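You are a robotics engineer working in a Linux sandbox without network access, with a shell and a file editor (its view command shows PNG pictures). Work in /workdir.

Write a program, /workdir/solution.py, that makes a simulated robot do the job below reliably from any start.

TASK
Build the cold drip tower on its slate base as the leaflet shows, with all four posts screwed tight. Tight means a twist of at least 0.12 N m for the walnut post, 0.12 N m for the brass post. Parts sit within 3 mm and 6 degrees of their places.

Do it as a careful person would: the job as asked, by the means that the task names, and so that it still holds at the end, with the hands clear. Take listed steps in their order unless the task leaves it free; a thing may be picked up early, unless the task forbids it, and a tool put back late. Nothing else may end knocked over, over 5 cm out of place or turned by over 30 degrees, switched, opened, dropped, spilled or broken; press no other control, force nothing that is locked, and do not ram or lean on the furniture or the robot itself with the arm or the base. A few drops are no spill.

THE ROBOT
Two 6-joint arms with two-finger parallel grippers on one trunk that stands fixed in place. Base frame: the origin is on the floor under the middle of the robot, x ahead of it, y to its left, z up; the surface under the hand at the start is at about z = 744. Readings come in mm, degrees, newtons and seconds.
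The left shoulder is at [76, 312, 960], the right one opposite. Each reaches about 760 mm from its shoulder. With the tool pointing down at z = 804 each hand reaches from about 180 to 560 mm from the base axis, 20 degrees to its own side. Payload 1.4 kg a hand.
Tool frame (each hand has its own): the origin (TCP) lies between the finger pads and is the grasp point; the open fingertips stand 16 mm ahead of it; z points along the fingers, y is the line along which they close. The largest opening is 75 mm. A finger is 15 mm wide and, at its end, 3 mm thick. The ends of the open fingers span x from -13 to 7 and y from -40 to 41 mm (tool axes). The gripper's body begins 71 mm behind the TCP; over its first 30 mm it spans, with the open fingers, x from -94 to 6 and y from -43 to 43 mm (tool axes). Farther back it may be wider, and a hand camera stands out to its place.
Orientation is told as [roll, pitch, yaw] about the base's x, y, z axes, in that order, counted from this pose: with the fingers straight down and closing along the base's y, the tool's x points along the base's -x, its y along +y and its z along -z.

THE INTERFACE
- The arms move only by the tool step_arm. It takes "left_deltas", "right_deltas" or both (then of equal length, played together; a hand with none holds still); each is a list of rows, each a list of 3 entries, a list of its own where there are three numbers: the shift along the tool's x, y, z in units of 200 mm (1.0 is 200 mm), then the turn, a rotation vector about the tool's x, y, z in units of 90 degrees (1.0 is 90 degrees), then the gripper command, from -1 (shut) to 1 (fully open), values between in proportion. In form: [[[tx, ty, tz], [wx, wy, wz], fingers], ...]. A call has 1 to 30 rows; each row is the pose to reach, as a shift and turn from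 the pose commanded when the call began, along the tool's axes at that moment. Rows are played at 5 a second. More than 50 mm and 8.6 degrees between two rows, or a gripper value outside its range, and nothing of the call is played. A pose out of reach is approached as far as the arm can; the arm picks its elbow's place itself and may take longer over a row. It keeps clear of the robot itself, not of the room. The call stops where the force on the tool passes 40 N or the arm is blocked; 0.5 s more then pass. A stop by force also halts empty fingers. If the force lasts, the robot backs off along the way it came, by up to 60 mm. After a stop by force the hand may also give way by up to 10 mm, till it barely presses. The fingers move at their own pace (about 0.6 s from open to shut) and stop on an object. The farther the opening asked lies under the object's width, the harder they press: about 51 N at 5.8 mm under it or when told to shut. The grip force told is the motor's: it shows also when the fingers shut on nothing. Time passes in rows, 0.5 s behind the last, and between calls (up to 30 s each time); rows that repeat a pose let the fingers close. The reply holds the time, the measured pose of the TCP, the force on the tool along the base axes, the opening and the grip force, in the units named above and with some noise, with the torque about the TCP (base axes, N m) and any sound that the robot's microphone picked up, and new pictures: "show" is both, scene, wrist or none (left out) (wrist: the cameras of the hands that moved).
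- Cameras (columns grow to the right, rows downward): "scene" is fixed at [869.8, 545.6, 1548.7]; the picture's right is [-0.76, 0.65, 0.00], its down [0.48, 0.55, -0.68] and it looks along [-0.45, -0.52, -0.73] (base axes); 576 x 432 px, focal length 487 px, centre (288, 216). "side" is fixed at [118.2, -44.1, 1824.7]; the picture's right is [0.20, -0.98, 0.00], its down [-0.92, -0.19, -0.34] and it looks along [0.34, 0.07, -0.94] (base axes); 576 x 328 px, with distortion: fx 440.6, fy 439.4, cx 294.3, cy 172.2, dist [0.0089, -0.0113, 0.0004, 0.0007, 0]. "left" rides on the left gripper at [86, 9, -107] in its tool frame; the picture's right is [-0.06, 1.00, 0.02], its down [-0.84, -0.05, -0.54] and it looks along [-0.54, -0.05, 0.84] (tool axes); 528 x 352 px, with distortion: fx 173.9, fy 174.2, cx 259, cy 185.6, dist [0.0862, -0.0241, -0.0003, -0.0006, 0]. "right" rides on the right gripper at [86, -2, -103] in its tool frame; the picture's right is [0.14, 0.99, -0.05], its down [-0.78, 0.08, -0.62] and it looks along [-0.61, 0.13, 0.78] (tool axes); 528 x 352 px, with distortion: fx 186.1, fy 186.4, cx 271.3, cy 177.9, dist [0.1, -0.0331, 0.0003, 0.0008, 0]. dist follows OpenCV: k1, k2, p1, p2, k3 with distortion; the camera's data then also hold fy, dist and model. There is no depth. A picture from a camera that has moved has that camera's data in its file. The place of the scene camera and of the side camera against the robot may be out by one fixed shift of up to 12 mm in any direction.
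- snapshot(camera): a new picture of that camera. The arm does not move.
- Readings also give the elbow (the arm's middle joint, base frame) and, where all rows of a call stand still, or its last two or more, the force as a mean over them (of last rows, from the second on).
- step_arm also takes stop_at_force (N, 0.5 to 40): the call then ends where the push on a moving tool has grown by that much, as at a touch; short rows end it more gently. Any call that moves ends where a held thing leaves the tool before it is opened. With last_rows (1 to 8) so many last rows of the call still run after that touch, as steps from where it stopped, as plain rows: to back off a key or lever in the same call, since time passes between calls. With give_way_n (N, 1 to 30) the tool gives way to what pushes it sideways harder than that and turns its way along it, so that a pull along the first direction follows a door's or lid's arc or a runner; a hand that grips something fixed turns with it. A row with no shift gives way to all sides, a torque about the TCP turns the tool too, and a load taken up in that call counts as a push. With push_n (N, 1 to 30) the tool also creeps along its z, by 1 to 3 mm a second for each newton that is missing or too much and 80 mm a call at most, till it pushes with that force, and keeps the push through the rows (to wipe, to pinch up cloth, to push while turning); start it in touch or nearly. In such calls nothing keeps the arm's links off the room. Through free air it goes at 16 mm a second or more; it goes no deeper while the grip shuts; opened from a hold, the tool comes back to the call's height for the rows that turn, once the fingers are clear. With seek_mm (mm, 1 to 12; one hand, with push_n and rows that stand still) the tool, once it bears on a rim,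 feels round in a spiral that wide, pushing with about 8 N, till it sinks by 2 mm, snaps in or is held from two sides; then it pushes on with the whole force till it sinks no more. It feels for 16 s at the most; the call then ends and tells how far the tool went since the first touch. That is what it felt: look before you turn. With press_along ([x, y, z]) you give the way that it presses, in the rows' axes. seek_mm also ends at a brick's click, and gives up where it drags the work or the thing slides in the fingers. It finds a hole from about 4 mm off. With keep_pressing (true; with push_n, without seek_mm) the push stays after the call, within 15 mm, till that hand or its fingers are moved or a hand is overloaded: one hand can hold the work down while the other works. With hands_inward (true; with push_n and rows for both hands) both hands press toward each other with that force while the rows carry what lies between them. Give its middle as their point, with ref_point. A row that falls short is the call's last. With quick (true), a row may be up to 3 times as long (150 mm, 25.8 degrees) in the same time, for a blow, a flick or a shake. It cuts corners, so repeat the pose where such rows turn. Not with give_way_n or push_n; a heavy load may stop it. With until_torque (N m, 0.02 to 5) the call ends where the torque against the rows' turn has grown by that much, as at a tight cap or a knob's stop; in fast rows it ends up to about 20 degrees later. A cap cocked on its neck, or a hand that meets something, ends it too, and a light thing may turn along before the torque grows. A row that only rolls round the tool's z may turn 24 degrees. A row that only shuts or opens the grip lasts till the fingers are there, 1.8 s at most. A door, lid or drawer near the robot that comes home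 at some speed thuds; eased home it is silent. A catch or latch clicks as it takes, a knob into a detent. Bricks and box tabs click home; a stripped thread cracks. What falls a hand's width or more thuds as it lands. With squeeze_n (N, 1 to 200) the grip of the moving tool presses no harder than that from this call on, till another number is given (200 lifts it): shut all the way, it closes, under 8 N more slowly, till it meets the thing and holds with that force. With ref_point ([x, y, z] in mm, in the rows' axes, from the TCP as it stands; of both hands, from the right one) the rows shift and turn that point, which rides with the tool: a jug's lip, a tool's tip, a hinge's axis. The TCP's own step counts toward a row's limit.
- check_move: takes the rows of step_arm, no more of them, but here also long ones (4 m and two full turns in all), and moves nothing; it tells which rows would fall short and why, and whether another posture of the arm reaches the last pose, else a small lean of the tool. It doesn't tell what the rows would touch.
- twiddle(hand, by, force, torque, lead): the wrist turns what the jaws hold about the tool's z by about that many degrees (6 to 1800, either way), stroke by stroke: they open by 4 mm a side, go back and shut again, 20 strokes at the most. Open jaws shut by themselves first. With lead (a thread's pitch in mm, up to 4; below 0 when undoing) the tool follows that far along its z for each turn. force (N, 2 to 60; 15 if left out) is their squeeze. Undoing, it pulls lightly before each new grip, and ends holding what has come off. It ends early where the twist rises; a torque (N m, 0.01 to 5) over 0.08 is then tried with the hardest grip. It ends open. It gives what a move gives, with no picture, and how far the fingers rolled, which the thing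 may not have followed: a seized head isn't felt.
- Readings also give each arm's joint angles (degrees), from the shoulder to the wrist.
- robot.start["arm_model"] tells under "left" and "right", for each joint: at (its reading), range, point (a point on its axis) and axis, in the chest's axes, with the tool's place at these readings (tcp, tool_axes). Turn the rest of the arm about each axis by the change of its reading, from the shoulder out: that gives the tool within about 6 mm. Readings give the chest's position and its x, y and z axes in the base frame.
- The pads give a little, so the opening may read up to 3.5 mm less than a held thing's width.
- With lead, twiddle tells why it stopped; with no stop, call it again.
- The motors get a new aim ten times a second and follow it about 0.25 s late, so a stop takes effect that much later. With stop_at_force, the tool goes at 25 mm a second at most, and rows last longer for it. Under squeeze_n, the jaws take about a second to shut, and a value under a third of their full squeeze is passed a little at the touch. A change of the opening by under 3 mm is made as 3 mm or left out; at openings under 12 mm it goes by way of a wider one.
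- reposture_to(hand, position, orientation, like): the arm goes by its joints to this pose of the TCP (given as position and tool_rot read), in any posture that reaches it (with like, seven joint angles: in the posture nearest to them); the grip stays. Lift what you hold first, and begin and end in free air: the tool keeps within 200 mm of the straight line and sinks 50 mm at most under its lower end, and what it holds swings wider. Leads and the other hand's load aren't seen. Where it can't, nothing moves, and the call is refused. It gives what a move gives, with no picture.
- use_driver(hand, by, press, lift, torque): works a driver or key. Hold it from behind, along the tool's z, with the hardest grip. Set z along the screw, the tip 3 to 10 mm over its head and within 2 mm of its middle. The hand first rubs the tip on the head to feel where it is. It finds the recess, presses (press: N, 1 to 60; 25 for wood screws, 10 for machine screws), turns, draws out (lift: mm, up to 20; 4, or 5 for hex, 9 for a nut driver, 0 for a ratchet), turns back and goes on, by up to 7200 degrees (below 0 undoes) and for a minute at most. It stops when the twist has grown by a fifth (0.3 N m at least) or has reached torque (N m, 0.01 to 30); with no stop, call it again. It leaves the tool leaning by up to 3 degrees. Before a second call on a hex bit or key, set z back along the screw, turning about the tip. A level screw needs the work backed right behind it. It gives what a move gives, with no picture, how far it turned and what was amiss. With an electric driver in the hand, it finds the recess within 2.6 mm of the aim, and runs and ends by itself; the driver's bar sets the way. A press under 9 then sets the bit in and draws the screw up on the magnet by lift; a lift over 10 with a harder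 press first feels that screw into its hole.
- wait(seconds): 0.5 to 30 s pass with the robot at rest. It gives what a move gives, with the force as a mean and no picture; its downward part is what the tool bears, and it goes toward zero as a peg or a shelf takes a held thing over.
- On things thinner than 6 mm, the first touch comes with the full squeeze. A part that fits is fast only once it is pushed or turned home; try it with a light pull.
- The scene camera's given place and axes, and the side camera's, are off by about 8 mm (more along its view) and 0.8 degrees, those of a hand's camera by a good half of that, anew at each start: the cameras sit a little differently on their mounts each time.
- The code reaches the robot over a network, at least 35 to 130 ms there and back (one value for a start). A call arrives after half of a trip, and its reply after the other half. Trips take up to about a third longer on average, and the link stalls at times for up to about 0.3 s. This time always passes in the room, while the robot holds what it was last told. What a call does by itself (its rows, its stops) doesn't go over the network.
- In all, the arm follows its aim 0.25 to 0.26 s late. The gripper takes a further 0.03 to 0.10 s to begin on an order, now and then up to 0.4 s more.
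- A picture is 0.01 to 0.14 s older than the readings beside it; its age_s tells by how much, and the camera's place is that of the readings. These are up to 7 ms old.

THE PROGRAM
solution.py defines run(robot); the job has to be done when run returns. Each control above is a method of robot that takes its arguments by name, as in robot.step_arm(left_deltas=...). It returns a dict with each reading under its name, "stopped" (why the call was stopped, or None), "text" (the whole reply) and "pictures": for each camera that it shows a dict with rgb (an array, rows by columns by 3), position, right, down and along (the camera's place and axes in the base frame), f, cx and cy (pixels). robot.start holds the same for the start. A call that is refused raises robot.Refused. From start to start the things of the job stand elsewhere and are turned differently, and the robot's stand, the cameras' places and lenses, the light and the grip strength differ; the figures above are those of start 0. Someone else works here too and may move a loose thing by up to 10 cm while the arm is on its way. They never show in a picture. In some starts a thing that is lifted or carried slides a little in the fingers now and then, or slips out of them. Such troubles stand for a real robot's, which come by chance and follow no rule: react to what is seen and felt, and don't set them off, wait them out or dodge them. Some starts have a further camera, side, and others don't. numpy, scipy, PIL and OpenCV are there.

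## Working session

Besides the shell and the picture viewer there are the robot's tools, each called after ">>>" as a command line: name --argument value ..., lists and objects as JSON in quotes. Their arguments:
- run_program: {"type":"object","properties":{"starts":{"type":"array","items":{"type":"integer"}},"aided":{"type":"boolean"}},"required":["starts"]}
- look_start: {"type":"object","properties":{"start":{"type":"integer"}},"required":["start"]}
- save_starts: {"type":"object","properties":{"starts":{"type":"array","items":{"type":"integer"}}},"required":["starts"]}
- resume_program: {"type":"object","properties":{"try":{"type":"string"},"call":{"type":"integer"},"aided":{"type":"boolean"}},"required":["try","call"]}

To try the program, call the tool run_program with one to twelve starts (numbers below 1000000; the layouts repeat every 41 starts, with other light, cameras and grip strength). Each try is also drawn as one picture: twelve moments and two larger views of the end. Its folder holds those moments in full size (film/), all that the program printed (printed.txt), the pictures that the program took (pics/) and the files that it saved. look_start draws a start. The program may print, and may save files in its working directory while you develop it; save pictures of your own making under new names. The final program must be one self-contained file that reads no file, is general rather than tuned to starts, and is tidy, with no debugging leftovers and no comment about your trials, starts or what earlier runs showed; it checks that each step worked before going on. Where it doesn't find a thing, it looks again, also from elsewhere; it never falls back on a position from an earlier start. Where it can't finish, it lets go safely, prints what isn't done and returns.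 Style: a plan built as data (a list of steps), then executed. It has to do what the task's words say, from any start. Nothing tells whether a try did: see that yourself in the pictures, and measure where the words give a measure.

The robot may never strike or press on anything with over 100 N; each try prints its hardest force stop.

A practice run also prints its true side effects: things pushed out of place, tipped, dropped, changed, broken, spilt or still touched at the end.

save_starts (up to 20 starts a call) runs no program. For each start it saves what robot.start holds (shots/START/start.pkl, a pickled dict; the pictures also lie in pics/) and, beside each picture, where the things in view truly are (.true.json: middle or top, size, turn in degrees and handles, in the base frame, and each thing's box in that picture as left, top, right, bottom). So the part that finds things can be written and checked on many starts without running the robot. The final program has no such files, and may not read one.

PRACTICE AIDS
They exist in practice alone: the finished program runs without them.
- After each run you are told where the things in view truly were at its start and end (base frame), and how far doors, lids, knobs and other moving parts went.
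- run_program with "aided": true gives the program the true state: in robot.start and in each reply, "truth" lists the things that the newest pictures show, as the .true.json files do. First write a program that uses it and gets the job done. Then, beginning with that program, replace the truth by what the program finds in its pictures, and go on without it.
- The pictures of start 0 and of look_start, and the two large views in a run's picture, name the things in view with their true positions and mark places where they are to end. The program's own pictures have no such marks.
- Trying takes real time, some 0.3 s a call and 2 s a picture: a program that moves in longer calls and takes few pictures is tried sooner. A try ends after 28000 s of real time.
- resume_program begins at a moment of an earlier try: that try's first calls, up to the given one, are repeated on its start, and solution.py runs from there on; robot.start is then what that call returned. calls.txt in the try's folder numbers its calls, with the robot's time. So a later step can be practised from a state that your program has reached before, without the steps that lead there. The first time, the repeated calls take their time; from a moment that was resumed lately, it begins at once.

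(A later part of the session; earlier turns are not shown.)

```bash
cd /workdir && cat src/h_looking.py src/i_building.py
```

```text
# ----------------------------------------------------------------- looking

# Places in free air from which the left hand surveys the table: x, y, z, azimuth and tilt.
LOOKOUTS = [(270, 440, 945, 0, 0), (400, 450, 940, -20, 5), (490, 400, 940, -60, 10), (480, 260, 940, 0, 20),
            (520, 330, 940, 60, 15), (370, 250, 940, 40, 0), (260, 250, 940, 0, -5), (260, 60, 940, -10, 0),
            (380, 60, 940, -70, 0), (470, 100, 940, 40, 10), (520, 60, 1000, -30, 45), (450, 150, 1080, -50, 40)]
REST = (260, 460, 1000, 30, 0)
LEAST_SHARE, GONE_SHARE = 0.5, 0.3
NEAR = 140.0


def lookout(hand, x, y, z, azimuth, tilt):
    return tool_pose((x, y * SIDE[hand], z), azimuth * SIDE[hand], tilt)


class Watcher:
    """Brings the hand cameras to where they see something, and keeps the world model true."""

    def __init__(self, world, arms, planner):
        self.world, self.arms, self.planner = world, arms, planner
        self.least_share = LEAST_SHARE
        self.forgotten = []

    def route(self, hand, pose):
        return self.planner.route(hand, backward(self.world.stands[hand], pose))

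    def go(self, hand, pose):
        corners = self.route(hand, pose) or self.route(hand, pose)
        if not corners:
            raise Failed(f"no free way was found for the {hand} arm")
        self.arms.travel(hand, corners)

    def park(self, hand):
        rest = lookout(hand, *REST)
        if norm(twist_between(self.arms.tool(hand), rest)) > 45:
            self.go(hand, rest)
        if self.arms.openings[hand] < FULL_OPENING and hand in self.free_hands():
            self.arms.grip(hand, FULL_OPENING)

    def free_hands(self):
        return [hand for hand in SIDE if all(thing.holder != hand for thing in self.world.things)]

    def middle(self, thing):
        return placed(self.world.pose_of(thing, self.arms.postures), EZ * thing.shape.height * self.world.scale / 2)

    def survey(self, shapes):
        views = []
        for hand in sorted(SIDE, key=lambda hand: -self.arms.tool(hand)[2, 3]):
            tool = self.arms.tool(hand)
            self.arms.glide(hand, raised(tool, max(0, 960 - tool[2, 3])), lookout(hand, *REST), step=30)
        for hand, place in product(SIDE, LOOKOUTS + [REST]):
            try:
                self.arms.glide(hand, lookout(hand, *place), step=35)
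            except Failed:
                self.arms.resume(hand)
            views.append(self.arms.look(hand))
        survey(self.world, views, shapes)
        self.world.covariance *= 4

    def watch(self, hand, target, eyes, steepness, lowest=75, other_way=()):
        """Bring a camera to see the target, clear of the other hand's way; returns whether that was possible."""
        other = OTHER[hand]
        joints = [self.arms.joints(other)] + [backward(self.world.stands[other], pose) for pose in other_way]
        other_arm = self.planner.balls_at(other, np.array(joints)).reshape(-1, 4)
        for _ in range(3):
            viewpoint = self.planner.viewpoint(hand, target, other_arm, eyes, steepness, lowest)
            corners = viewpoint is not None and self.planner.route(hand, viewpoint)
            if corners:
                self.arms.travel(hand, corners)
                return True
        return False

    def observe(self, hands, wanted):
        """Take pictures and fit the wanted things and their neighbours; returns the shown shares."""
        things = [t for t in self.world.things if t in wanted
                  or norm((self.middle(t) - self.middle(wanted[0]))[:2]) < NEAR + t.shape.radius]
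        return track(self.world, [self.arms.look(hand) for hand in hands], things, wanted, self.least_share)

    def expect(self, hands, wanted):
        """The same, but the wanted things have to be there."""
        shares = self.observe(hands, wanted)
        for thing in wanted:
            if shares.get(thing, 1) < self.least_share - (0.15 if thing.holder or thing.parent else 0):
                raise Missed(thing)

    def look_around(self, where):
        views, target = [], np.r_[where[:2], self.world.table + 30]
        for hand in self.free_hands():
            if where[1] * SIDE[hand] > -200 or len(self.free_hands()) == 1:
                for steepness in (75, 45, 60, 45):
                    if self.watch(hand, target, [view.eye for view in views], steepness, lowest=170):
                        views.append(self.arms.look(hand))
                self.park(hand)
        return views

    def look_everywhere(self):
        views = []
        for hand in self.free_hands():
            for place in LOOKOUTS + self.planner.random.uniform(-1, 1, (len(LOOKOUTS), 5)) * (30, 60, 10, 30, 5):
                joints = backward(self.world.stands[hand], lookout(hand, *place))
                if (self.planner.room(hand, joints) > 3
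                        and self.planner.clearance(hand, joints, self.planner.tool_balls(hand)) > 1.5 * TRAVEL_GAP):
                    self.go(hand, lookout(hand, *place))
                    views.append(self.arms.look(hand))
            self.park(hand)
        return views

    def forget(self, thing):
        """Take a thing out of the world; a place that has misled twice is passed over from then on."""
        self.world.things.remove(thing)
        ghost = Thing(thing.shape, self.world.pose_of(thing, self.arms.postures), thing.slot)
        if any(t.shape is ghost.shape and norm((t.pose - ghost.pose)[:3, 3]) < 12 for t in self.forgotten):
            self.world.phantoms.append(ghost)
        self.forgotten.append(ghost)

    def seek(self, shapes, where=None):
        """Look for parts around a place, or all over the table."""
        for hand in self.free_hands():
            self.park(hand)
        views = self.look_everywhere() if where is None else self.look_around(where)
        if views and shapes == [BASE]:
            find_base_again(Finder(self.world, views))
        elif views:
            find_parts(Finder(self.world, views), shapes, where)

    def inspect(self, thing, hand, eyes, loose):
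        """Whether a part is where it is believed to be; it and its loose neighbours are sought anew if not."""
        where, shares = self.middle(thing), {}
        for looker, steepness in ((hand, 45), (hand, 70), (OTHER[hand], 45)):
            self.park(OTHER[looker])
            if self.watch(looker, where, eyes, steepness, lowest=100):
                shares = self.observe([looker], [thing])
                eyes = [self.arms.views[looker].eye]
            if thing in shares and not GONE_SHARE < shares[thing] < self.least_share:
                break
        there = shares.get(thing, 0) >= self.least_share
        gone = [t for t in loose if (not there if t is thing else shares.get(t, 1) < GONE_SHARE)]
        for other in gone:
            self.forget(other)
        if gone:
            self.seek([other.shape for other in gone], where)
        return there
# ---------------------------------------------------------------- building

ATTEMPTS = 9
FEELING = [0.4, 0.9, 1.4, 1.4, 2.0, 2.0]
MOST_TURNS = 7
LIGHT_SQUEEZE, FIRM_SQUEEZE = 17, 42
TIGHT_TWIST = 0.16


class Builder:
    """Carries out the steps of the plan."""

    def __init__(self, robot):
        self.world = World(robot.start)
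        self.arms = Arms(robot, self.world)
        self.planner = Planner(self.world, self.arms)
        self.watcher = Watcher(self.world, self.arms, self.planner)
        self.built = {}
        self.grasp = None

    def begin(self):
        self.watcher.survey([step.shape for step in PLAN])
        self.built["base"] = base = self.world.base
        if base.pose[0, 0] < 0:
            base.pose = base.pose @ turn(EZ, 180)

    def carry_out(self, step):
        """Do one step; each failure is followed by a fresh and somewhat different attempt."""
        failures = []
        for _ in range(ATTEMPTS):
            self.planner.whim = min(len(failures), 4)
            self.watcher.least_share = LEAST_SHARE - 0.03 * min(len(failures), 5)
            try:
                if failures:
                    self.recover(failures)
                if step.name not in self.built:
                    self.bring(step)
                if step.name in self.built:
                    if step.screwed:
                        self.screw(step)
                    return
            except Failed as failure:
                failures.append(failure)
        raise failures[-1] if failures else Failed(f"no hand can bring the {step.name} to its place")

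    def seat_of(self, step):
        scale = self.world.scale
        return Seat([self.built[name] for name in step.on], shift(np.array([step.x, 0, step.z]) * scale),
                    step.entry * scale, step.clear * scale, step.drop)

    def loose(self):
        return [t for t in self.world.things if t.shape in GRIPS and t not in self.built.values()]

    def misfit(self, thing, seat):
        """How far a thing is beside and above a seat, and by what angle it is askew."""
        pose = inverse(self.world.goal(seat)) @ self.world.pose_of(thing, self.arms.postures)
        offset = rotated(self.world.goal(seat), pose[:3, 3])
        turned = 0 if thing.shape.round else abs((heading(pose[:, 0]) + 90) % 180 - 90)
        return norm(offset[:2]), offset[2], max(lean(pose), turned)

    def is_seated(self, thing, seat, proud=0.0):
        beside, above, askew = self.misfit(thing, seat)
        return beside < 2.3 and -4 < above < 2.5 + proud and askew < 4.5

    def bring(self, step):
        """Carry the step's part to its seat, or to a resting place on the way."""
        seat = self.seat_of(step)
        spares = [self.seat_of(later) for later in PLAN[PLAN.index(step) + 1:][:1] if later.shape is step.shape]
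        grasp = self.grasp or self.choose(step.shape, seat, spares)
        thing, proud = grasp.thing, step.drop if step.screwed else 0
        if not self.grasp and not self.is_seated(thing, seat, proud):
            self.pick(grasp)
        if self.grasp:
            self.put(thing, grasp.seat)
        if self.is_seated(thing, seat, proud):
            self.built[step.name] = thing
            self.attach(thing, seat, self.misfit(thing, seat)[1], (0.6, 0.6, 0.8, 0.2, 0.2, 0.4))
        elif grasp.seat.supports == seat.supports and norm((grasp.seat.pose - seat.pose)[:3, 3]) < 5:
            raise Failed(f"the {step.name} does not sit in its place")

    def choose(self, shape, seat, spares):
        """A grasp of a loose part of this shape that has just been seen from nearby."""
        for _ in range(4):
            things = [t for t in self.loose() if t.shape is shape]
            if not things:
                self.watcher.seek([shape])
                if all(t.shape is not shape for t in self.loose()):
                    self.world.phantoms = []
                    break
                continue
            grasp = max((self.planner.grasp(t, seat, spares) for t in things),
                        key=lambda grasp: grasp.merit + 100 * bool(grasp.thing.seat))
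            eye = (self.world.pose_of(grasp.thing) @ grasp.way[0] @ self.world.mounts[grasp.hand])[:3, 3]
            if self.watcher.inspect(grasp.thing, grasp.hand, [eye], self.loose()):
                return self.planner.grasp(grasp.thing, seat, spares)
        raise Failed(f"the {shape.name} was not found")

    def pick(self, grasp):
        world, arms, thing, hand, grip = self.world, self.arms, grasp.thing, grasp.hand, grasp.grip
        if not np.isfinite(grasp.merit):
            raise Failed(f"no hand can take the {thing.shape.name} to its place")

        def stance(back=0.0):
            return backed(world.pose_of(thing) @ grasp.way[0], back)

        self.watcher.park(OTHER[hand])
        arms.grip(hand, grip.opening(world.scale, PICK_SPARE))
        self.watcher.go(hand, stance(BACK))
        self.watcher.expect([hand], [thing])
        arms.glide(hand, stance(BACK - 12), stance(16))
        arms.settle(hand, stance(16), learning=0.5)
        self.watcher.expect([hand], [thing])
        for _ in range(3):
            arms.settle(hand, stance())
            if norm((stance() - arms.tool(hand))[:3, 3]) < 2.2:
                break
        width = arms.grip(hand, 0, squeeze_n=grip.squeeze)
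        if abs(width - grip.width * world.scale) > 4:
            raise Failed(f"the fingers did not close on the {thing.shape.name}")
        miss = twist_between(np.eye(4), inverse(arms.tool(hand)) @ stance()) * (1, 0, 1, 0, 1, 0)
        way, held = world.pose_of(thing) @ grasp.way, twisted(np.eye(4), miss) @ inverse(grasp.way[0])
        spread = (1.5, 1.2, 1.5, 4, 2, 3) if grip.aside else (1.5, 0.6, 1.5, 1, 2.5, 1)
        world.reset(thing, held, spread, shift(EZ * grip.bite - held[:3, 3]), holder=hand)
        self.grasp = grasp
        arms.glide(hand, *way[1:], step=5)
        self.check_grip()
        self.watcher.expect([hand], [thing])

    def is_gripping(self):
        return self.arms.postures[self.grasp.hand].opening > self.grasp.grip.width * self.world.scale - 5

    def check_grip(self):
        if not self.is_gripping():
            raise Failed(f"the {self.grasp.thing.shape.name} slipped out of the fingers")

    def tool_for(self, thing, near, goal):
        """The tool's pose that brings the held thing to the goal, turned as little as may be from `near`."""
        pose = aligned(near @ thing.pose, goal[:3, 2])
        if not thing.shape.round:
            pose = goal @ turn(EZ, 180 * (pose[:3, 0] @ goal[:3, 0] < 0))
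        return shift(goal[:3, 3] - pose[:3, 3]) @ pose @ inverse(thing.pose)

    def arrive(self, hand, seat, way):
        """Bring the hand to the start of its way in, and the other hand to watch; returns those that can see."""
        world, watcher, other = self.world, self.watcher, OTHER[hand]
        start = inverse(world.goal(seat)) @ way[0]

        def watch():
            return watcher.watch(other, raised(world.goal(seat), seat.entry + 8)[:3, 3],
                                 [(way[-2] @ world.mounts[hand])[:3, 3]], 25,
                                 other_way=[*way, raised(way[0], 15), backed(way[-1], BACK)])

        watching = watch()
        if watching:
            watcher.expect([other], seat.supports)
        if not watching or watcher.route(hand, world.goal(seat) @ start) is None:
            watcher.park(other)
            watching = False
        watcher.go(hand, world.goal(seat) @ start)
        return [hand, other] if watching or watch() else [hand]

    def put(self, thing, seat):
        """Lower the held thing into a seat under the eyes of both cameras, and let go."""
        world, arms, watcher, hand = self.world, self.arms, self.watcher, thing.holder
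        way = self.planner.way_in(thing, seat)
        if way is None:
            raise Failed(f"the {thing.shape.name} cannot be put down the way it is held")

        def tool(height):
            return self.tool_for(thing, way[-1], raised(world.goal(seat), height))

        def look():
            self.check_grip()
            watcher.expect(hands, [thing] + seat.supports)
            return self.misfit(thing, seat)

        hands = self.arrive(hand, seat, way)
        world.loosen(thing.slot, (1.5, 0.2, 1.5, 0.5, 2, 0.5), shift(-thing.pose[:3, 3]))
        look()
        if seat.clear:
            way = way @ inverse(way[-1]) @ tool(seat.drop)
            arms.settle(hand, way[0], learning=0.6)
            look()
            arms.glide(hand, *way[1:-2])
        arms.settle(hand, tool(seat.entry + 10), learning=0.7)
        look()
        for circling in FEELING:
            for learning in (0.4, 0.25):
                arms.settle(hand, tool(seat.entry + 6), learning)
                if look()[0] < 0.7:
                    break
            arms.lower(hand, tool(seat.entry + 3), 9, circling * (seat.entry > seat.drop))
            beside, above, _ = look()
            if above < seat.entry - 3 or (seat.entry < 5.5 and beside < 1.3 and above < max(2.5, 1.5 * seat.drop)):
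                break
        else:
            raise Failed(f"the {thing.shape.name} did not go into its place")
        for extra in (3, 3, 3, 4, 6, 9):
            if above < 2 or (above < seat.drop + 1.5 and seat.drop > 3.5):
                break
            arms.lower(hand, tool(above), min(18, above + extra - seat.drop * (seat.drop > 8)))
            above = look()[1]
        self.let_go(thing, seat, above)
        arms.glide(hand, backed(arms.tool(hand), BACK), step=6)
        watcher.expect(hands, [thing])

    def attach(self, thing, seat, height, spread):
        """Note that a thing stands at this height over a seat."""
        parent = seat.supports[0] if len(seat.supports) == 1 else seat.supports[0].parent
        pose = raised(self.world.goal(seat), height)
        self.world.reset(thing, inverse(self.world.pose_of(parent)) @ pose, spread, parent=parent)

    def let_go(self, thing, seat, above):
        hand = thing.holder
        self.arms.grip(hand, self.planner.widest_opening(thing))
        self.arms.droops[hand], self.grasp = DROOP, None
        self.attach(thing, seat, min(max(above, 0), 6) / 2, (1.5, 1.5, 2.5, 2, 2, 1))
        thing.seat = seat

    def screw(self, step):
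        """Run a post down in light strokes, each begun with a firm twist, until that twist meets resistance."""
        world, arms, post = self.world, self.arms, self.built[step.name]
        opening = GRIPS[post.shape][0].opening(world.scale, 22)
        hand, holds = self.planner.sweep(post, opening)

        def stroke():
            return shift(world.pose_of(post)[:3, 3]) @ holds

        def look():
            world.loosen(post.slot, (0, 0, 0.8, 0, 0, 0))
            world.loosen(world.base.slot, 2 * LOOSE_DRIFT)
            self.watcher.expect([hand], [post, post.parent])

        def twist():
            arms.follow(hand, stroke()[[1, 2, 2]])
            return arms.reply[hand + "_torque"][2]

        self.watcher.park(OTHER[hand])
        self.watcher.go(hand, backed(stroke()[0], BACK))
        arms.grip(hand, opening)
        look()
        idle = []
        for _ in range(3):
            arms.glide(hand, stroke()[0])
            idle.append(twist())
        arms.glide(hand, stroke()[0])
        tight, turned = 0, 0
        while tight < 2 and turned < MOST_TURNS * 360:
            look()
            arms.grip(hand, 0, squeeze_n=FIRM_SQUEEZE)
            tight = tight + 1 if twist() - np.mean(idle) > TIGHT_TWIST else 0
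            if not tight:
                arms.grip(hand, 0, squeeze_n=LIGHT_SQUEEZE)
                arms.follow(hand, stroke()[3:])
            arms.grip(hand, opening)
            back = stroke()[:2 if tight else -1][::-1]
            arms.follow(hand, back)
            turned += STROKE_STEP * len(back)
        arms.glide(hand, backed(stroke()[0], BACK))
        look()
        if self.watcher.watch(hand, self.watcher.middle(post), [arms.views[hand].eye], 20):
            look()
        if tight < 2 or not self.is_seated(post, self.seat_of(step)):
            raise Failed(f"the {step.name} did not come tight")

    def recover(self, failures):
        """Bring the hands into free air after a failure, and look for what has been lost."""
        world, arms, watcher, failure = self.world, self.arms, self.watcher, failures[-1]
        lost = None
        if self.grasp:
            thing, hand, seat = self.grasp.thing, self.grasp.hand, self.grasp.seat
            arms.grip(hand, 0)
            if not self.is_gripping():
                if self.misfit(thing, seat)[0] < 10:
                    self.attach(thing, seat, 0, (3, 3, 3, 4, 4, 2))
                    thing.seat = seat
                else:
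                    lost = thing.shape, watcher.middle(thing)
                    world.things.remove(thing)
                arms.droops[hand], self.grasp = DROOP, None
        for hand in SIDE:
            self.withdraw(hand)
        if lost:
            watcher.seek([lost[0]], lost[1])
        elif isinstance(failure, Missed) and failure.thing in self.built.values():
            if self.grasp:
                watcher.park(self.grasp.hand)
            watcher.seek([BASE], world.base.pose[:3, 3])
        elif self.grasp and len(failures) % 2 == 0:
            self.set_down()

    def withdraw(self, hand):
        arms, planner = self.arms, self.planner
        empty = hand in self.watcher.free_hands()
        if empty and arms.openings[hand] == 0:
            arms.grip(hand, min(FULL_OPENING, arms.postures[hand].opening + RELEASE_SPARE))
        if planner.clearance(hand, arms.joints(hand), planner.tool_balls(hand)) < 8:
            poses = backed(arms.tool(hand), np.linspace(BACK, 8, 7)) if empty else raised(arms.tool(hand), np.linspace(LIFT, 5, 5))
            poses = poses[planner.room(hand, backward(self.world.stands[hand], poses)) > 1]
            if len(poses):
                arms.glide(hand, poses[0], step=6)
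        arms.resume(hand)

    def set_down(self):
        """Put the held thing on any free place."""
        thing = self.grasp.thing
        for lying in (False, True):
            for seat in self.planner.resting_places(thing, lying):
                if self.planner.way_in(thing, seat) is not None:
                    self.grasp.seat = seat
                    return self.put(thing, seat)
        raise Failed(f"no place was found to set the {thing.shape.name} down")

    def finish(self):
        """Leave the hands empty and clear of the work."""
        for _ in range(3):
            try:
                for hand in SIDE:
                    self.withdraw(hand)
                if self.grasp and self.is_gripping():
                    self.set_down()
                for hand in SIDE:
                    self.watcher.park(hand)
                return
            except Failed as failure:
                print(f"While clearing the hands: {failure}.")


def run(robot):
    builder, steps = Builder(robot), list(PLAN)
    try:
        builder.begin()
        while steps:
            builder.carry_out(steps[0])
            steps.pop(0)
    except Failed as failure:
        print(f"Stopped, because {failure}. Not done: {', '.join(step.name for step in steps)}.")
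    if builder.built:
        builder.finish()
```

```bash
cd /workdir && cat dev/dlib.py dev/ck.py dev/mont.py dev/calls.py dev/build.py
```

```text
import pickle, time, traceback, os, glob
np.set_printoptions(precision=2, suppress=True, linewidth=200)
class Tap:
    def __init__(s, robot):
        s.r = robot; s.start = robot.start; s.Refused = robot.Refused; s.n = 0; s.log = []; s.t = robot.start['time']; s.truth = robot.start.get('truth')
    def __getattr__(s, name):
        f = getattr(s.r, name)
        def call(**kw):
            o = f(**kw); s.n += 1; s.t = o.get('time', s.t); s.truth = o.get('truth') or s.truth
            s.log.append((name, kw, {k: v for k, v in o.items() if k != 'pictures'})); return o
        return call
SHAPES = {s.name: s for s in list(globals().values()) if isinstance(s, Shape)}
class Pk(pickle.Pickler):
    def persistent_id(s, o):
        if isinstance(o, Shape): return 'S' + o.name
        if isinstance(o, Tap): return 'T'
        if isinstance(o, type) and o.__module__ == Shape.__module__ and globals().get(o.__name__) is o: return 'C' + o.__name__
class Un(pickle.Unpickler):
    def persistent_load(s, k): return SHAPES[k[1:]] if k[0] == 'S' else globals()[k[1:]] if k[0] == 'C' else TAP
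TAP = None
def dump(o, name):
    with open(name, 'wb') as f: Pk(f).dump(o)
def undump(name): return Un(open(name, 'rb')).load()
def say(*a): print(f'[{TAP.n} {TAP.t:.0f}s]', *[round(float(x), 3) if isinstance(x, (float, np.floating)) else x for x in a], file=open('say.txt', 'a'), flush=True)
def overlay(S, name):
    views = list({id(s.view): s.view for l in S.values() for s in l}.values())
    for v in views:
        im = cv2.resize(v.rgb, None, fx=3, fy=3, interpolation=cv2.INTER_CUBIC)
        for l in S.values():
            for s in l:
                if s.view is v:
                    for p, q in zip(s.pixels + s.normals * s.moved[:, None], s._matches(s.moved, .8).max(1)):
                        cv2.circle(im, tuple(np.rint((p + .5) * 3 - .5).astype(int).tolist()), 1, (0, 255, 0) if q > .3 else (255, 0, 255), -1)
        cv2.imwrite(f'{name}{v.hand[0]}.jpg', im[::-1, ::-1, ::-1], [1, 80])
LAST = {}
def nm(t): return t.shape.name.replace(' ', '_')
def hook(owner, name, after=None, before=None):
    old = globals()[name] if owner is None else getattr(owner, name)
    def new(*a, **k):
        memo = before(*a, **k) if before else None
        r = old(*a, **k)
        if after: after(r, memo, *a, **k)
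        return r
    if owner is None: globals()[name] = new
    else: setattr(owner, name, new)
hook(None, 'shown_shares', before=lambda S: LAST.update(S=S))
def _obs(r, m, W, hands, wanted):
    overlay(LAST['S'], f'o{TAP.n:04d}')
    say(' obs', ''.join(h[0] for h in hands), ' '.join(f'{nm(t)}={r.get(t, -1):.2f}' for t in wanted), '|', ' '.join(f'{nm(t)}={v:.2f}' for t, v in r.items() if t not in wanted), 'upd', twist_between(m, wanted[0].pose).round(1), 's', W.world.scale)
hook(Watcher, 'observe', _obs, lambda W, hands, wanted: wanted[0].pose)
def _mis(r, m, b, t, seat):
    R = b.world.goal(seat); p = inverse(R) @ b.world.pose_of(t, b.arms.postures); key = (TAP.n, round(r[0], 2))
    if r[0] < 30 and LAST.get('m') != key: say('  MISFIT', nm(t), 'held' if t.holder else 'free', rotated(R, p[:3, 3]).round(1), 'askew', round(r[2], 1), 'entry', round(seat.entry, 1))
    LAST['m'] = key
hook(Builder, 'misfit', _mis)
hook(Arms, 'settle', lambda r, m, A, h, pose, learning=0: say(' settle', h[0], twist_between(pose, A.tool(h)).round(1), 'miss', r, 'droop', m), lambda A, h, *a, **k: A.droops[h])
hook(Arms, 'lower', lambda r, m, A, h, pose, depth, c=0: say(' lower', h[0], depth, c, twist_between(raised(pose, -depth), A.tool(h)).round(1), A.postures[h].opening))
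hook(Arms, 'grip', lambda r, m, A, h, o, **k: say(' grip', h[0], o, k, '->', r, A.reply[h + '_finger_force']) if o == 0 else 0)
hook(Arms, 'follow', lambda r, m, A, h, poses: say(' follow', h[0], len(poses), twist_between(poses[-1], A.tool(h)).round(1), 'tz', A.reply[h + '_torque'][2]))
hook(Arms, 'travel', lambda r, m, A, h, c: say(' travel', h[0], len(c), A.tool(h)[:3, 3].round(), twist_between(forward(A.world.stands[h], c[-1]), A.tool(h)).round(1)))
hook(Planner, 'grasp', lambda g, m, P, t, seat, sp: say(' plan', nm(t), P.world.pose_of(t)[:3, 3].round(), 'lean', round(lean(P.world.pose_of(t))), g.hand, 'tilt', round(heading(-g.way[0][2, [2, 0]])), 'grip', GRIPS[t.shape].index(g.grip), 'merit', round(g.merit, 1), 'RELAY' * (g.seat is not seat)))
hook(Planner, 'sweep', lambda r, m, *a: say(' sweep', r[0], len(r[1]) * 8 - 8, 180 - lean(r[1][0])))
hook(Watcher, 'seek', lambda r, m, W, sh, where=None: say('SEEK', [s.name for s in sh], where, '->', [(nm(t), t.pose[:3, 3].round(), round(lean(t.pose))) for t in W.world.things if t not in m]), lambda W, *a: list(W.world.things))
hook(Builder, 'recover', before=lambda b, f: say('FAILED', f[-1], 'in', '>'.join(x.name for x in traceback.extract_tb(f[-1].__traceback__) if x.name != 'new')))
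hook(Builder, 'carry_out', lambda r, m, b, s: say('DONE', s.name, round(TAP.t - m), 's'), lambda b, s: (checkpoint(b, s), say('STEP', s.name), TAP.t)[2])
def key_of(o): return '_'.join(str(round(x / 4)) for x in o['left_position'] + o['right_position'])
def checkpoint(b, step):
    b.next = PLAN.index(step); dump(b, f'c{TAP.n:04d}.pkl'); o = b.arms.reply
    print(TAP.n, TAP.t, *o['left_position'], *o['right_position'], file=open('index.txt', 'a'))
def boot(robot):
    global TAP
    TAP = Tap(robot); o = robot.start
    if o['time'] > 1:
        for f in sorted(glob.glob('/workdir/runs/*/index.txt'))[::-1]:
            for row in np.loadtxt(f, ndmin=2):
                if abs(row[1] - o['time']) < 35 and norm(row[2:] - (o['left_position'] + o['right_position'])) < 2:
                    TAP.n = int(row[0]); say('resumed', f); return undump(f'{f[:-9]}c{TAP.n:04d}.pkl')
    b = Builder(TAP); b.begin(); b.next = 0; say('scale', b.world.scale, len(b.world.things)); return b
def main(b):
    try:
        for step in PLAN[b.next:LIMIT]: b.carry_out(step)
    except Failed as f: print('STOPPED', step.name, f); say('STOPPED', f)
    b.finish()
LIMIT = 99
def run(robot):
    t0 = time.time()
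    try: main(boot(robot))
    except Exception: traceback.print_exc(limit=-3, file=__import__('sys').stdout); say('CRASH', traceback.format_exc())
    say('END real', round(time.time() - t0), 'cpu', round(time.process_time())); pickle.dump(TAP.log, open('calls.pkl', 'wb'))
import sys,os; os.environ['OMP_NUM_THREADS']=os.environ['OPENBLAS_NUM_THREADS']='1'
sys.path.insert(0,'/workdir/dev')
exec(open('/workdir/dev/sol.py').read()); exec(open('/workdir/dev/dlib.py').read())
from view import grid
import sys,cv2,glob,numpy as np
from view import grid
run=glob.glob(f'/workdir/runs/{sys.argv[1]}*')[0]; sc=float(sys.argv[2]); ims=[]
for a in sys.argv[4:]:
    n,*c=a.split(':'); f=sorted(glob.glob(f'{run}/o{int(n.strip("lr")):04d}{n.lstrip("0123456789")}*'))[0]; im=cv2.imread(f)[:,:,::-1]
    if c: c=[int(x) for x in c[0].split(',')]; im=im[c[1]:c[3],c[0]:c[2]]
    im=cv2.resize(im,None,fx=sc,fy=sc,interpolation=cv2.INTER_AREA); cv2.putText(im,f[-9:-4],(3,14),0,.5,(255,255,0)); ims.append(im)
grid(ims,int(sys.argv[3]),'/workdir/tmp/a.png')
from off import *
def track(run):
    L=pickle.load(open(f'/workdir/runs/{run}/calls.pkl','rb')); return L
if __name__=='__main__':
    L=track(sys.argv[1]); prev=None
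    for i,(n,kw,o) in enumerate(L):
        if n=='step_arm':
            k=[k for k in kw if 'deltas' in k][0]; h=k[:-7]
            extra=[l for l in o['text'].split('\n') if not l.startswith(('left_','right_','time','chest','left joints allow','right joints allow'))]
            if extra or str(i+1) in sys.argv[2:]: print(i+1,h,len(kw[k]),o['time'],o['stopped'],extra,o[h+'_position'],read_joints(h,o),o[h+'_ft_force'])
import sys,glob
s='\n\n'.join(open(f).read().rstrip('\n')+'\n' for f in sorted(glob.glob('/workdir/src/*.py')))
open('/workdir/dev/sol.py','w').write(s)
open('/workdir/solution.py','w').write(s+''.join('\n\n'+open(f).read() for f in sys.argv[1:]))
```

```bash
cd /workdir && ls runs/016_start81 | head -20; wc -l runs/016_start*/say.txt; grep -E "STEP|DONE|FAILED|STOPPED|SEEK|END|scale|CRASH" runs/016_start81/say.txt | cut -c1-200
```

```text
c0054.pkl
c0103.pkl
c0252.pkl
c0383.pkl
c0443.pkl
c0502.pkl
c0667.pkl
c0805.pkl
c0848.pkl
c0885.pkl
calls.pkl
calls.txt
film
film.png
index.txt
o0056l.jpg
o0059l.jpg
o0062l.jpg
o0067l.jpg
o0069r.jpg
    59 runs/016_start43/say.txt
   961 runs/016_start52/say.txt
   953 runs/016_start69/say.txt
   983 runs/016_start81/say.txt
  2956 total
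[54 69s] scale 1.059 22
[54 69s] STEP cork coaster
[103 175s] DONE cork coaster 106 s
[103 175s] STEP first walnut post
[252 454s] DONE first walnut post 279 s
[252 454s] STEP second walnut post
[383 712s] DONE second walnut post 258 s
[383 712s] STEP glass server
[397 744s] SEEK ['walnut cover'] [492.56 423.26 791.83] -> []
[443 817s] DONE glass server 105 s
[443 817s] STEP long deck
[456 848s] FAILED the fingers did not close on the long deck in carry_out>bring>pick
[470 876s] FAILED the fingers did not close on the long deck in carry_out>bring>pick
[502 945s] DONE long deck 128 s
[502 945s] STEP first brass post
[667 1247s] DONE first brass post 302 s
[667 1247s] STEP second brass post
[805 1498s] DONE second brass post 251 s
[805 1498s] STEP lower seat ring
[848 1580s] DONE lower seat ring 82 s
[848 1580s] STEP amber glass
[885 1648s] DONE amber glass 68 s
[885 1648s] STEP white filter
[937 1749s] FAILED the white filter does not sit in its place in carry_out>bring
[950 1786s] FAILED the fingers did not close on the white filter in carry_out>bring>pick
[968 1825s] FAILED the white filter is not seen where it should be in carry_out>bring>pick>expect
[972 1834s] FAILED the amber glass is not seen where it should be in carry_out>bring>put>arrive>expect
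[985 1870s] SEEK ['slate base'] [448.61  38.28 747.15] -> []
[987 1876s] FAILED the amber glass is not seen where it should be in carry_out>bring>put>arrive>expect
[998 1906s] SEEK ['slate base'] [449.62  40.49 747.19] -> []
[1000 1912s] FAILED the amber glass is not seen where it should be in carry_out>bring>put>arrive>expect
[1011 1942s] SEEK ['slate base'] [448.63  39.95 747.12] -> []
[1013 1949s] FAILED the amber glass is not seen where it should be in carry_out>bring>put>arrive>expect
[1025 1985s] SEEK ['slate base'] [449.23  41.85 747.16] -> []
[1027 1990s] FAILED the amber glass is not seen where it should be in carry_out>bring>put>arrive>expect
[1038 2019s] SEEK ['slate base'] [449.26  40.95 747.16] -> []
[1043 2030s] STOPPED the white filter is not seen where it should be
[1052 2047s] END real 3272 cpu 131
```

```bash
cd /workdir && sed -n '/def shown_shares/,$p' src/d_finding.py
```

```text
def shown_shares(sightings):
    """For each thing that the views should show, how much of its expected outline they do show."""
    shares = {}
    for thing, found in sightings.items():
        weights = np.array([sighting.trust.sum() for sighting in found])
        if weights.sum() > 6:
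            shares[thing] = weights @ [sighting.support for sighting in found] / weights.sum()
    return shares


def track(world, views, things, wanted, least_share):
    """Fit the things to the views, searching wider for wanted ones that are missed; returns the shown shares."""
    world.drift(things)
    adjustment = Adjustment(world, views)
    shares = shown_shares(adjustment.fit_edges(things))
    missed = [t for t in wanted if shares.get(t, 1) < least_share + 0.1]
    if missed:
        adjustment.undo()
        for thing in missed:
            if thing.holder or thing.seat:
                axes = shift(-thing.pose[:3, 3]) if thing.holder else np.eye(4)
                spread = np.array((5, 0.5, 5, 1, 10, 1) if thing.holder else (4, 4, 6, 6, 6, 2))
                Finder(world, views).grope(thing, spread, axes)
                world.loosen(thing.slot, spread / 3, axes)
            else:
                world.loosen((world.base if thing.parent else thing).slot, 7 * LOOSE_DRIFT)
        first, shares = shares, shown_shares(Adjustment(world, views).fit_edges(things, rounds=3))
        if sum(shares.get(t, 0) - max(first[t] + 0.08, least_share) for t in missed) < 0:
            adjustment.undo()
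            Adjustment(world, views).fit_edges([t for t in things if first.get(t, 1) >= least_share])
            return first
    return shares


def find_clutter(world, points):
    """Those feature points that crowd above the table and belong to no part, such as the leaflet's."""
    points = points[(points[:, 2] > world.table + 25) & (points[:, 0] > 200)]
    for thing in world.things:
        points = points[thing.shape.distance(placed(inverse(thing.pose), points) / world.scale) > 30]
    points = np.unique(np.rint(points / 8), axis=0) * 8
    return cKDTree(points[cKDTree(points).query_ball_point(points, 30, return_length=True) > 8])


def survey(world, views, shapes):
    """Calibrate arms and cameras on the first views, and find everything on the table."""
    for hand in SIDE:
        fit_mount(world, [view for view in views if view.hand == hand])
    matches = match_features(world, views)
    Adjustment(world, views).fit_features(matches)
    points = triangulate(matches)
    rough_height = np.percentile(points[(np.abs(points[:, :2] - (400, 0)) < (200, 420)).all(axis=1), 2], 20)
    for hand in SIDE:
        world.greys[hand] = table_grey([view for view in views if view.hand == hand], rough_height - BOARD.height)
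    finder = Finder(world, views)
    find_base(finder, rough_height)
    find_parts(finder, [BOARD, BOARD])
    world.top, world.bare = finder.table_top()
    find_parts(finder, shapes + [HOLDER])
    world.pegs = np.array([t.pose[:2, 3] for t in world.things if t.shape in (WALNUT_POST, BRASS_POST, FINIAL)])
    world.clutter = find_clutter(world, points)
```

```bash
cd /workdir && grep END runs/01[3-6]*/say.txt; awk -F'[][ ]' '$2>=383 && $2<=502' runs/016_start81/say.txt | cut -c1-230
```

```text
runs/016_start43/say.txt:[80 159s] END real 206 cpu 51
runs/016_start52/say.txt:[986 1598s] END real 2385 cpu 100
runs/016_start69/say.txt:[981 1504s] END real 2162 cpu 109
runs/016_start81/say.txt:[1052 2047s] END real 3272 cpu 131
[383 712s]  obs l walnut_post=0.86 slate_base=0.86 | board=0.83 seat_ring=0.84 cork_coaster=0.93 upd [ 0.5  0.   1.5  0.  -0.   0. ] s 1.064
[383 712s]   MISFIT walnut_post free [-0.1  0.7 -1.6] askew 0.2 entry 11.7
[383 712s] DONE second walnut post 258 s
[383 712s] STEP glass server
[383 712s]  plan glass_server [493. 423. 755.] lean 0 left tilt 24 grip 0 merit -7.8 
[384 717s]  travel l 2 [561. 470. 856.] [ 1.5  3.1  5.9  0.7 -0.8  0.4]
[385 717s]  obs l glass_server=0.82 | board=0.76 blue_glass=0.57 walnut_cover=0.25 upd [ 0.4 -0.8  0.4 -0.3 -0.3 -0.3] s 1.064
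[386 720s]  travel l 1 [ 262.  461. 1002.] [ 2.4  0.8  2.2  0.  -0.6 -0.2]
[388 725s]  travel l 1 [534. 438. 933.] [ 0.2 -1.2  5.9  0.1 -0.3 -0.3]
[390 729s]  travel l 1 [555. 504. 928.] [ 1.3  1.2  6.9  1.1 -0.4  0.1]
[393 737s]  travel l 1 [559. 402. 926.] [ 2.8 -1.8  7.2 -0.8 -1.1 -0.3]
[395 739s]  travel l 1 [414. 411. 917.] [ 1.2 -0.5 -1.2  0.2  0.1 -0.2]
[397 744s]  travel l 1 [ 261.  461. 1000.] [ 0.6  0.7 -0.4  0.3  0.   0.2]
[397 744s] SEEK ['walnut cover'] [492.56 423.26 791.83] -> []
[397 744s]  plan glass_server [493. 422. 755.] lean 1 left tilt 24 grip 0 merit -7.8 
[399 749s]  travel l 1 [478. 404. 874.] [ 1.8 -0.7  4.7 -0.2 -0.5 -0.3]
[400 749s]  obs l glass_server=0.83 | board=0.23 blue_glass=0.83 amber_glass=0.79 upd [ 0.4  0.9  0.1  0.1 -0.   0.1] s 1.063
[401 751s]  follow l 7 [ 1.8 -0.2  6.2 -0.  -0.7  0.1] tz 0.08
[402 754s]  settle l [ 0.1 -0.2 -1.8 -0.1  0.1  0.1] miss [-0.    0.19 -0.02 -0.13 -0.03 -0.08] droop [0.   0.42 0.   0.25 0.   0.  ]
[403 754s]  obs l glass_server=0.81 | board=0.59 blue_glass=0.88 amber_glass=0.86 upd [-0.2  1.   0.2  0.1  0.   0.2] s 1.063
[404 758s]  settle l [ 0.1  0.9 -1.4 -0.1  0.1  0. ] miss [ 0.08  0.24 -0.18 -0.01 -0.04  0.09] droop [-0.    0.52 -0.01  0.19 -0.02 -0.04]
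[405 759s]  grip l 0 {'squeeze_n': 25} -> 57.3 22.8
[406 762s]  follow l 10 [-2.6 -0.9 -8.9 -0.4  1.   0.1] tz -0.06
[407 762s]  obs l glass_server=0.85 | board=0.83 blue_glass=0.91 amber_glass=0.82 upd [-0.2  0.5 -1.3 -0.2 -1.4  0.1] s 1.063
[408 768s]  travel r 2 [484. -80. 887.] [ 2.7 -2.7  5.7 -0.1 -0.4 -0.8]
[409 768s]  obs r cork_coaster=0.84 | slate_base=0.83 board=0.78 walnut_post=0.94 walnut_post=0.98 upd [-0.3 -0.1  0.1  0.1  0.2  0. ] s 1.063
[410 774s]  travel l 2 [450.  38. 857.] [-0.9  0.6  2.7 -0.1 -0.3 -0.1]
[412 774s]  obs lr glass_server=0.49 cork_coaster=0.81 | slate_base=0.87 board=0.51 board=0.81 walnut_post=0.89 walnut_post=0.87 brass_finial=0.90 upd [ 0. -0. -0. -0.  0. -0.] s 1.063
[412 774s]   MISFIT glass_server held [ 0.5 -0.1 18.8] askew 0.3 entry 0.0
[413 778s]  settle l [-1.5  2.9 -3.3  0.6  0.7 -0.3] miss [ 0.1   0.33 -0.06  0.52  0.01  0.36] droop [-0.    0.52 -0.01  0.19 -0.02 -0.04]
[415 778s]  obs lr glass_server=0.66 cork_coaster=0.76 | slate_base=0.87 board=0.55 board=0.84 walnut_post=0.94 walnut_post=0.85 brass_finial=0.70 upd [ 3.3  2.5 -2.4 -1.3  1.4  1.3] s 1.063
[415 778s]   MISFIT glass_server held [-4.1  6.7  8.5] askew 3.0 entry 0.0
[416 782s]  settle l [-1.3  2.2 -1.2  0.3  0.3  0.2] miss [ 0.03 -0.11  0.26  0.13  0.13 -0.08] droop [ 0.07  0.75 -0.05  0.55 -0.01  0.21]
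[418 782s]  obs lr glass_server=0.60 cork_coaster=0.69 | slate_base=0.84 board=0.56 board=0.81 walnut_post=0.91 walnut_post=0.80 brass_finial=0.54 upd [-1.7 -0.7  0.6  0.1 -0.3 -0.1] s 1.063
[418 782s]   MISFIT glass_server held [0.5 0.8 5.5] askew 0.0 entry 0.0
[419 785s]  settle l [-0.2  0.5 -1.5 -0.1  0.2  0.1] miss [ 0.06  0.06  0.13 -0.2  -0.18 -0.1 ] droop [0.08 0.7  0.05 0.6  0.05 0.18]
[421 785s]  obs lr glass_server=0.57 cork_coaster=0.76 | slate_base=0.85 board=0.56 board=0.81 walnut_post=0.92 walnut_post=0.84 brass_finial=0.57 upd [-0.9 -0.7  0.4  0.5 -0.1 -0.1] s 1.063
[421 785s]   MISFIT glass_server held [-0.1 -0.3  4.1] askew 0.7 entry 0.0
[422 791s]  lower l 9 0.0 [ 1.6  0.3  8.  -0.2 -0.5  0.1] 57.3
[424 791s]  obs lr glass_server=0.54 cork_coaster=0.83 | slate_base=0.86 board=0.82 board=0.83 walnut_post=0.92 walnut_post=0.85 upd [-0.2 -0.7  0.6  0.3 -0.6 -0.2] s 1.063
[424 791s]   MISFIT glass_server held [ 1.3 -1.4  1.3] askew 1.2 entry 0.0
[425 794s]  settle l [ 0.9 -0.3  0.  -0.2 -0.1  0.2] miss [ 0.01 -0.01 -0.06 -0.21 -0.04 -0.14] droop [0.1  0.72 0.08 0.55 0.   0.15]
[427 794s]  obs lr glass_server=0.57 cork_coaster=0.73 | slate_base=0.85 board=0.56 board=0.83 walnut_post=0.92 walnut_post=0.88 brass_finial=0.51 upd [-0.   0.1 -0.   0.1  0.2 -0. ] s 1.063
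[427 794s]   MISFIT glass_server held [ 1.2 -0.3  6.2] askew 0.2 entry 0.0
[428 798s]  settle l [-1.4  2.8 -3.1  0.3  0.5  0.1] miss [ 0.11  0.07  0.37 -0.01 -0.01  0.03] droop [ 0.1   0.72  0.06  0.47 -0.02  0.09]
[430 798s]  obs lr glass_server=0.65 cork_coaster=0.79 | slate_base=0.86 board=0.55 board=0.84 walnut_post=0.92 walnut_post=0.87 brass_finial=0.48 upd [ 0.7  0.3 -0.4 -0.3 -0.2  0.1] s 1.063
[430 798s]   MISFIT glass_server held [-2.8  2.9  3.7] askew 0.4 entry 0.0
[431 803s]  lower l 9 0.0 [ 1.2 -0.6  7.7 -0.2 -0.6 -0. ] 57.3
[433 803s]  obs lr glass_server=0.52 cork_coaster=0.81 | slate_base=0.86 board=0.58 board=0.84 walnut_post=0.92 walnut_post=0.81 brass_finial=0.56 upd [-0.8 -0.4  0.6  0.  -0.2 -0. ] s 1.063
[433 803s]   MISFIT glass_server held [ 2.4 -0.8  0.8] askew 0.7 entry 0.0
[434 807s]  settle l [ 0.2  0.1  0.   0.1 -0.1 -0. ] miss [-0.06 -0.   -0.11  0.02  0.11  0.01] droop [ 0.13  0.73  0.15  0.47 -0.02  0.1 ]
[436 807s]  obs lr glass_server=0.59 cork_coaster=0.75 | slate_base=0.85 board=0.60 board=0.83 walnut_post=0.92 walnut_post=0.87 brass_finial=0.56 upd [-0.2  0.1 -0.3  0.1  0.2 -0.1] s 1.063
[436 807s]   MISFIT glass_server held [0.6 0.3 6.5] askew 0.2 entry 0.0
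[437 812s]  lower l 9 0.0 [ 0.5 -0.7  7.5 -0.2 -0.4 -0.2] 57.3
[439 812s]  obs lr glass_server=0.61 cork_coaster=0.80 | slate_base=0.87 board=0.61 board=0.83 walnut_post=0.91 walnut_post=0.83 brass_finial=0.48 upd [ 1.9 -0.4  2.   0.8 -0.3  0.4] s 1.063
[439 812s]   MISFIT glass_server held [-0.2 -0.7 -1.4] askew 0.9 entry 0.0
[441 817s]  follow l 10 [ 2.8 -0.4 -2.5 -0.2 -0.2  0.1] tz 0.03
[443 817s]  obs lr glass_server=0.58 | slate_base=0.89 board=0.80 board=0.82 walnut_post=0.89 walnut_post=0.86 cork_coaster=0.84 brass_finial=0.93 upd [-1.3  0.9 -1.1  2.   0.9 -0. ] s 1.063
[443 817s]   MISFIT glass_server free [-1.1  1.1 -1.1] askew 2.3 entry 0.0
[443 817s] DONE glass server 105 s
[443 817s] STEP long deck
[443 817s]  plan long_deck [ 342. -258.  758.] lean 0 left tilt 42 grip 0 merit -10.0 
[444 823s]  travel r 2 [ 260. -460. 1000.] [-0.3  0.3 -0.2 -0.  -0.3  0.2]
[445 827s]  travel l 2 [ 345. -286.  857.] [-2.4 -0.9  8.9 -0.4 -0.  -0.7]
[446 827s]  obs l long_deck=0.91 | board=0.85 short_deck=0.98 seat_ring=0.93 upd [ 0.  -0.  -0.4 -0.1  0.3 -0.1] s 1.064
[446 827s]  plan long_deck [ 342. -258.  758.] lean 0 left tilt 42 grip 0 merit -10.2 
[448 832s]  travel l 1 [ 339. -212.  807.] [-2.1  1.6 -9.6  0.9  0.1 -0. ]
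[449 832s]  obs l long_deck=0.92 | board=0.91 short_deck=0.96 seat_ring=0.18 seat_ring=0.86 upd [ 0.3 -0.3 -0.3 -0.  -0.  -0. ] s 1.064
[450 834s]  follow l 6 [ 2.5 -0.7 10.  -1.  -0.5 -0.1] tz -0.13
[451 837s]  settle l [ 1.2  0.2  3.1 -0.1 -0.3  0. ] miss [ 0.04 -0.43  0.21 -0.06  0.11  0.14] droop [0.   0.42 0.   0.25 0.   0.  ]
[452 837s]  obs l long_deck=0.90 | board=0.86 short_deck=0.99 seat_ring=0.48 upd [ 0.1 -0.3 -0.1 -0.1 -0.1 -0.1] s 1.064
[453 840s]  settle l [ 7.1 -3.5 12.  -1.7 -0.9  0.5] miss [ 0.3  -0.92  0.05 -1.01 -0.04 -0.14] droop [0.02 0.2  0.1  0.22 0.05 0.07]
[454 843s]  settle l [ 6.4 -4.2 12.1 -1.9 -0.8  0.3] miss [ 0.28 -0.89  0.05 -1.12 -0.23 -0.1 ] droop [0.02 0.2  0.1  0.22 0.05 0.07]
[455 846s]  settle l [ 6.3 -3.9 12.3 -1.7 -0.8  0.1] miss [ 0.28 -0.82 -0.25 -0.63 -0.28  0.09] droop [0.02 0.2  0.1  0.22 0.05 0.07]
[456 848s]  grip l 0 {'squeeze_n': 50} -> 25.3 0.1
[456 848s] FAILED the fingers did not close on the long deck in carry_out>bring>pick
[458 852s]  follow l 10 [-1.3  1.6 -9.7  1.1  0.4  0.2] tz 0.11
[458 852s]  plan long_deck [ 343. -258.  757.] lean 0 left tilt 36 grip 0 merit -10.0 
[459 856s]  travel l 1 [ 323. -299.  868.] [ 0.8 -3.5 11.1 -1.3 -0.1 -0.6]
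[460 856s]  obs l long_deck=0.88 | board=0.89 short_deck=0.98 seat_ring=0.94 upd [-0.8  0.3  0.  -0.   0.   0.1] s 1.064
[460 856s]  plan long_deck [ 342. -258.  757.] lean 0 left tilt 36 grip 0 merit -7.3 
[462 860s]  travel l 1 [ 339. -217.  809.] [ -2.1   2.1 -11.2   1.2   0.3   0.3]
[463 860s]  obs l long_deck=0.95 | board=0.93 short_deck=0.92 seat_ring=1.00 seat_ring=0.91 upd [ 0.  -0.1  0.   0.   0.   0.1] s 1.064
[464 862s]  follow l 6 [ 1.7 -1.7  8.5 -1.  -0.5 -0.2] tz -0.12
[465 865s]  settle l [-0.4  1.6 -3.4  0.4  0.  -0.1] miss [ 0.    0.11  0.3  -0.08  0.05  0.13] droop [0.02 0.2  0.1  0.22 0.05 0.07]
[466 865s]  obs l long_deck=0.92 | board=0.90 short_deck=0.96 seat_ring=0.78 upd [-0.  -0.1 -0.  -0.  -0.  -0. ] s 1.064
[467 868s]  settle l [ 7.1 -3.8 12.7 -1.6 -0.8  0.2] miss [ 0.33 -0.61 -0.87 -0.2  -0.22  0.11] droop [0.02 0.26 0.25 0.18 0.08 0.13]
[468 872s]  settle l [ 6.2 -4.2 12.3 -1.6 -0.7  0.3] miss [ 0.26 -0.7  -0.57 -0.44 -0.19 -0.1 ] droop [0.02 0.26 0.25 0.18 0.08 0.13]
[469 875s]  settle l [ 5.8 -4.3 12.4 -1.8 -0.7  0.3] miss [ 0.24 -0.93 -0.09 -0.82 -0.25 -0.13] droop [0.02 0.26 0.25 0.18 0.08 0.13]
[470 876s]  grip l 0 {'squeeze_n': 50} -> 10.9 0.1
[470 876s] FAILED the fingers did not close on the long deck in carry_out>bring>pick
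[472 880s]  follow l 10 [ -0.5   1.1 -10.2   0.9   0.8   0.3] tz 0.12
[472 880s]  plan long_deck [ 342. -258.  757.] lean 0 left tilt 36 grip 0 merit -7.0 
[473 885s]  travel l 1 [ 329. -286.  866.] [ 0.1 -2.  10.9 -0.7  0.3 -0.7]
[474 885s]  obs l long_deck=0.87 | board=0.79 short_deck=0.95 seat_ring=0.91 upd [-0.5 -0.3  0.  -0.  -0.1  0.2] s 1.064
[474 885s]  plan long_deck [ 342. -258.  757.] lean 0 right tilt 24 grip 0 merit -10.7 
[476 893s]  travel l 2 [ 263.  461. 1001.] [ 2.6  1.3  1.1  0.5 -0.1 -0.2]
[479 901s]  travel r 1 [ 343. -288.  830.] [ 0.7 -3.2  1.8 -0.3 -0.4 -0.6]
[480 901s]  obs r long_deck=0.95 | board=0.95 short_deck=0.97 seat_ring=0.82 seat_ring=0.84 upd [ 0.4 -0.2 -0.   0.  -0.  -0.1] s 1.064
[481 904s]  follow r 6 [ 0.4 -2.   1.5 -0.1 -0.8 -0.4] tz 0.04
[482 907s]  settle r [-1.2 -0.1 -0.2 -0.1 -0.1 -0. ] miss [ 0.02 -0.25  0.34 -0.24 -0.07  0.04] droop [0.   0.42 0.   0.25 0.   0.  ]
[483 907s]  obs r long_deck=0.90 | board=0.95 short_deck=0.95 seat_ring=0.77 seat_ring=0.74 upd [-0.1  0.4 -0.   0.   0.  -0.1] s 1.064
[484 910s]  settle r [-1.2 -0.5 -0.2  0.1 -0.  -0.1] miss [-0.09 -0.17  0.28 -0.14  0.04 -0.08] droop [ 0.01  0.3   0.17  0.13 -0.04  0.02]
[485 912s]  grip r 0 {'squeeze_n': 50} -> 61.5 45.9
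[486 914s]  follow r 10 [-1.6 -0.7 -1.6  0.1  0.4 -0.2] tz 0.09
[487 914s]  obs r long_deck=0.86 | board=0.95 short_deck=0.95 upd [-0.3  0.1  0.1 -0.7 -0.1  0.3] s 1.064
[488 921s]  travel r 2 [446.  40. 921.] [ 0.1 -0.9  5.   0.5  0.1  0. ]
[489 921s]  obs r long_deck=0.81 walnut_post=-1.00 walnut_post=-1.00 | board=0.85 board=0.84 brass_finial=0.90 upd [-0.  -0.  -0.1  0.7 -0.1 -0.2] s 1.064
[489 921s]   MISFIT long_deck held [-2.2 -0.4 34.1] askew 0.4 entry 11.2
[490 924s]  settle r [-2.1 -0.7 -6.4 -0.6  0.8  0.1] miss [ 0.04  0.53  0.18  0.14  0.16 -0.03] droop [ 0.01  0.3   0.17  0.13 -0.04  0.02]
[491 924s]  obs r long_deck=0.82 walnut_post=-1.00 walnut_post=-1.00 | board=0.89 board=0.82 brass_finial=0.93 upd [-0.  -0.   0.1  0.2 -0.1 -0.1] s 1.064
[491 924s]   MISFIT long_deck held [-2.5 -0.3 14.6] askew 1.0 entry 11.2
[492 928s]  settle r [-1.1  1.  -1.5 -0.   0.3  0.2] miss [ 0.04  0.22 -0.24  0.15  0.22 -0.07] droop [0.04 0.67 0.3  0.23 0.08 0.  ]
[493 928s]  obs r long_deck=0.83 walnut_post=-1.00 walnut_post=-1.00 | board=0.87 board=0.83 brass_finial=0.93 upd [-0.  -0.   0.   0.1 -0.  -0. ] s 1.064
[493 928s]   MISFIT long_deck held [-1.3  0.9 15.4] askew 0.4 entry 11.2
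[494 931s]  settle r [-1.4  0.3 -3.7 -0.3  0.4  0.2] miss [ 0.05  0.24  0.19 -0.11  0.07 -0.06] droop [ 0.05  0.76  0.2   0.29  0.16 -0.03]
[495 931s]  obs r long_deck=0.83 walnut_post=-1.00 walnut_post=-1.00 | board=0.87 board=0.83 brass_finial=0.92 upd [-0.  -0.   0.   0.1 -0.1 -0. ] s 1.064
[495 931s]   MISFIT long_deck held [-1.6  0.3 13.5] askew 0.4 entry 11.2
[496 937s]  lower r 9 0.4 [-2.   0.5 -2.  -0.   0.3  0.1] 61.5
[497 937s]  obs r long_deck=0.84 walnut_post=-1.00 walnut_post=-1.00 | board=0.89 board=0.83 brass_finial=0.92 upd [-0.1 -0.   0.1  0.3 -0.2 -0.1] s 1.064
[497 937s]   MISFIT long_deck held [-1.7  0.3  3.5] askew 0.4 entry 11.2
[498 941s]  lower r 6.509 0 [-2.   0.7  4.7  0.1 -0.1  0.2] 61.5
[499 941s]  obs r long_deck=0.84 walnut_post=-1.00 walnut_post=-1.00 | board=0.88 board=0.83 brass_finial=0.93 upd [-0.  -0.1 -0.2  0.1  0.1 -0. ] s 1.064
[499 941s]   MISFIT long_deck held [-1.9  0.7  2. ] askew 0.2 entry 11.2
[501 945s]  follow r 10 [ 1.7 -1.7 -7.7 -0.2  0.5 -0.1] tz 0.11
[502 945s]  obs r long_deck=0.87 | slate_base=0.97 board=0.76 board=0.80 walnut_post=0.56 brass_finial=0.93 upd [-1.9 -0.9  0.5  0.4 -0.1 -0.3] s 1.064
[502 945s]   MISFIT long_deck free [-2.1 -0.4  1.5] askew 0.4 entry 11.2
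[502 945s] DONE long deck 128 s
[502 945s] STEP first brass post
[502 945s]  plan brass_post [ 531. -299.  757.] lean 0 right tilt 36 grip 0 merit -8.4 
[502 945s]  plan brass_post [ 551. -252.  757.] lean 0 right tilt 42 grip 0 merit -9.1 
```

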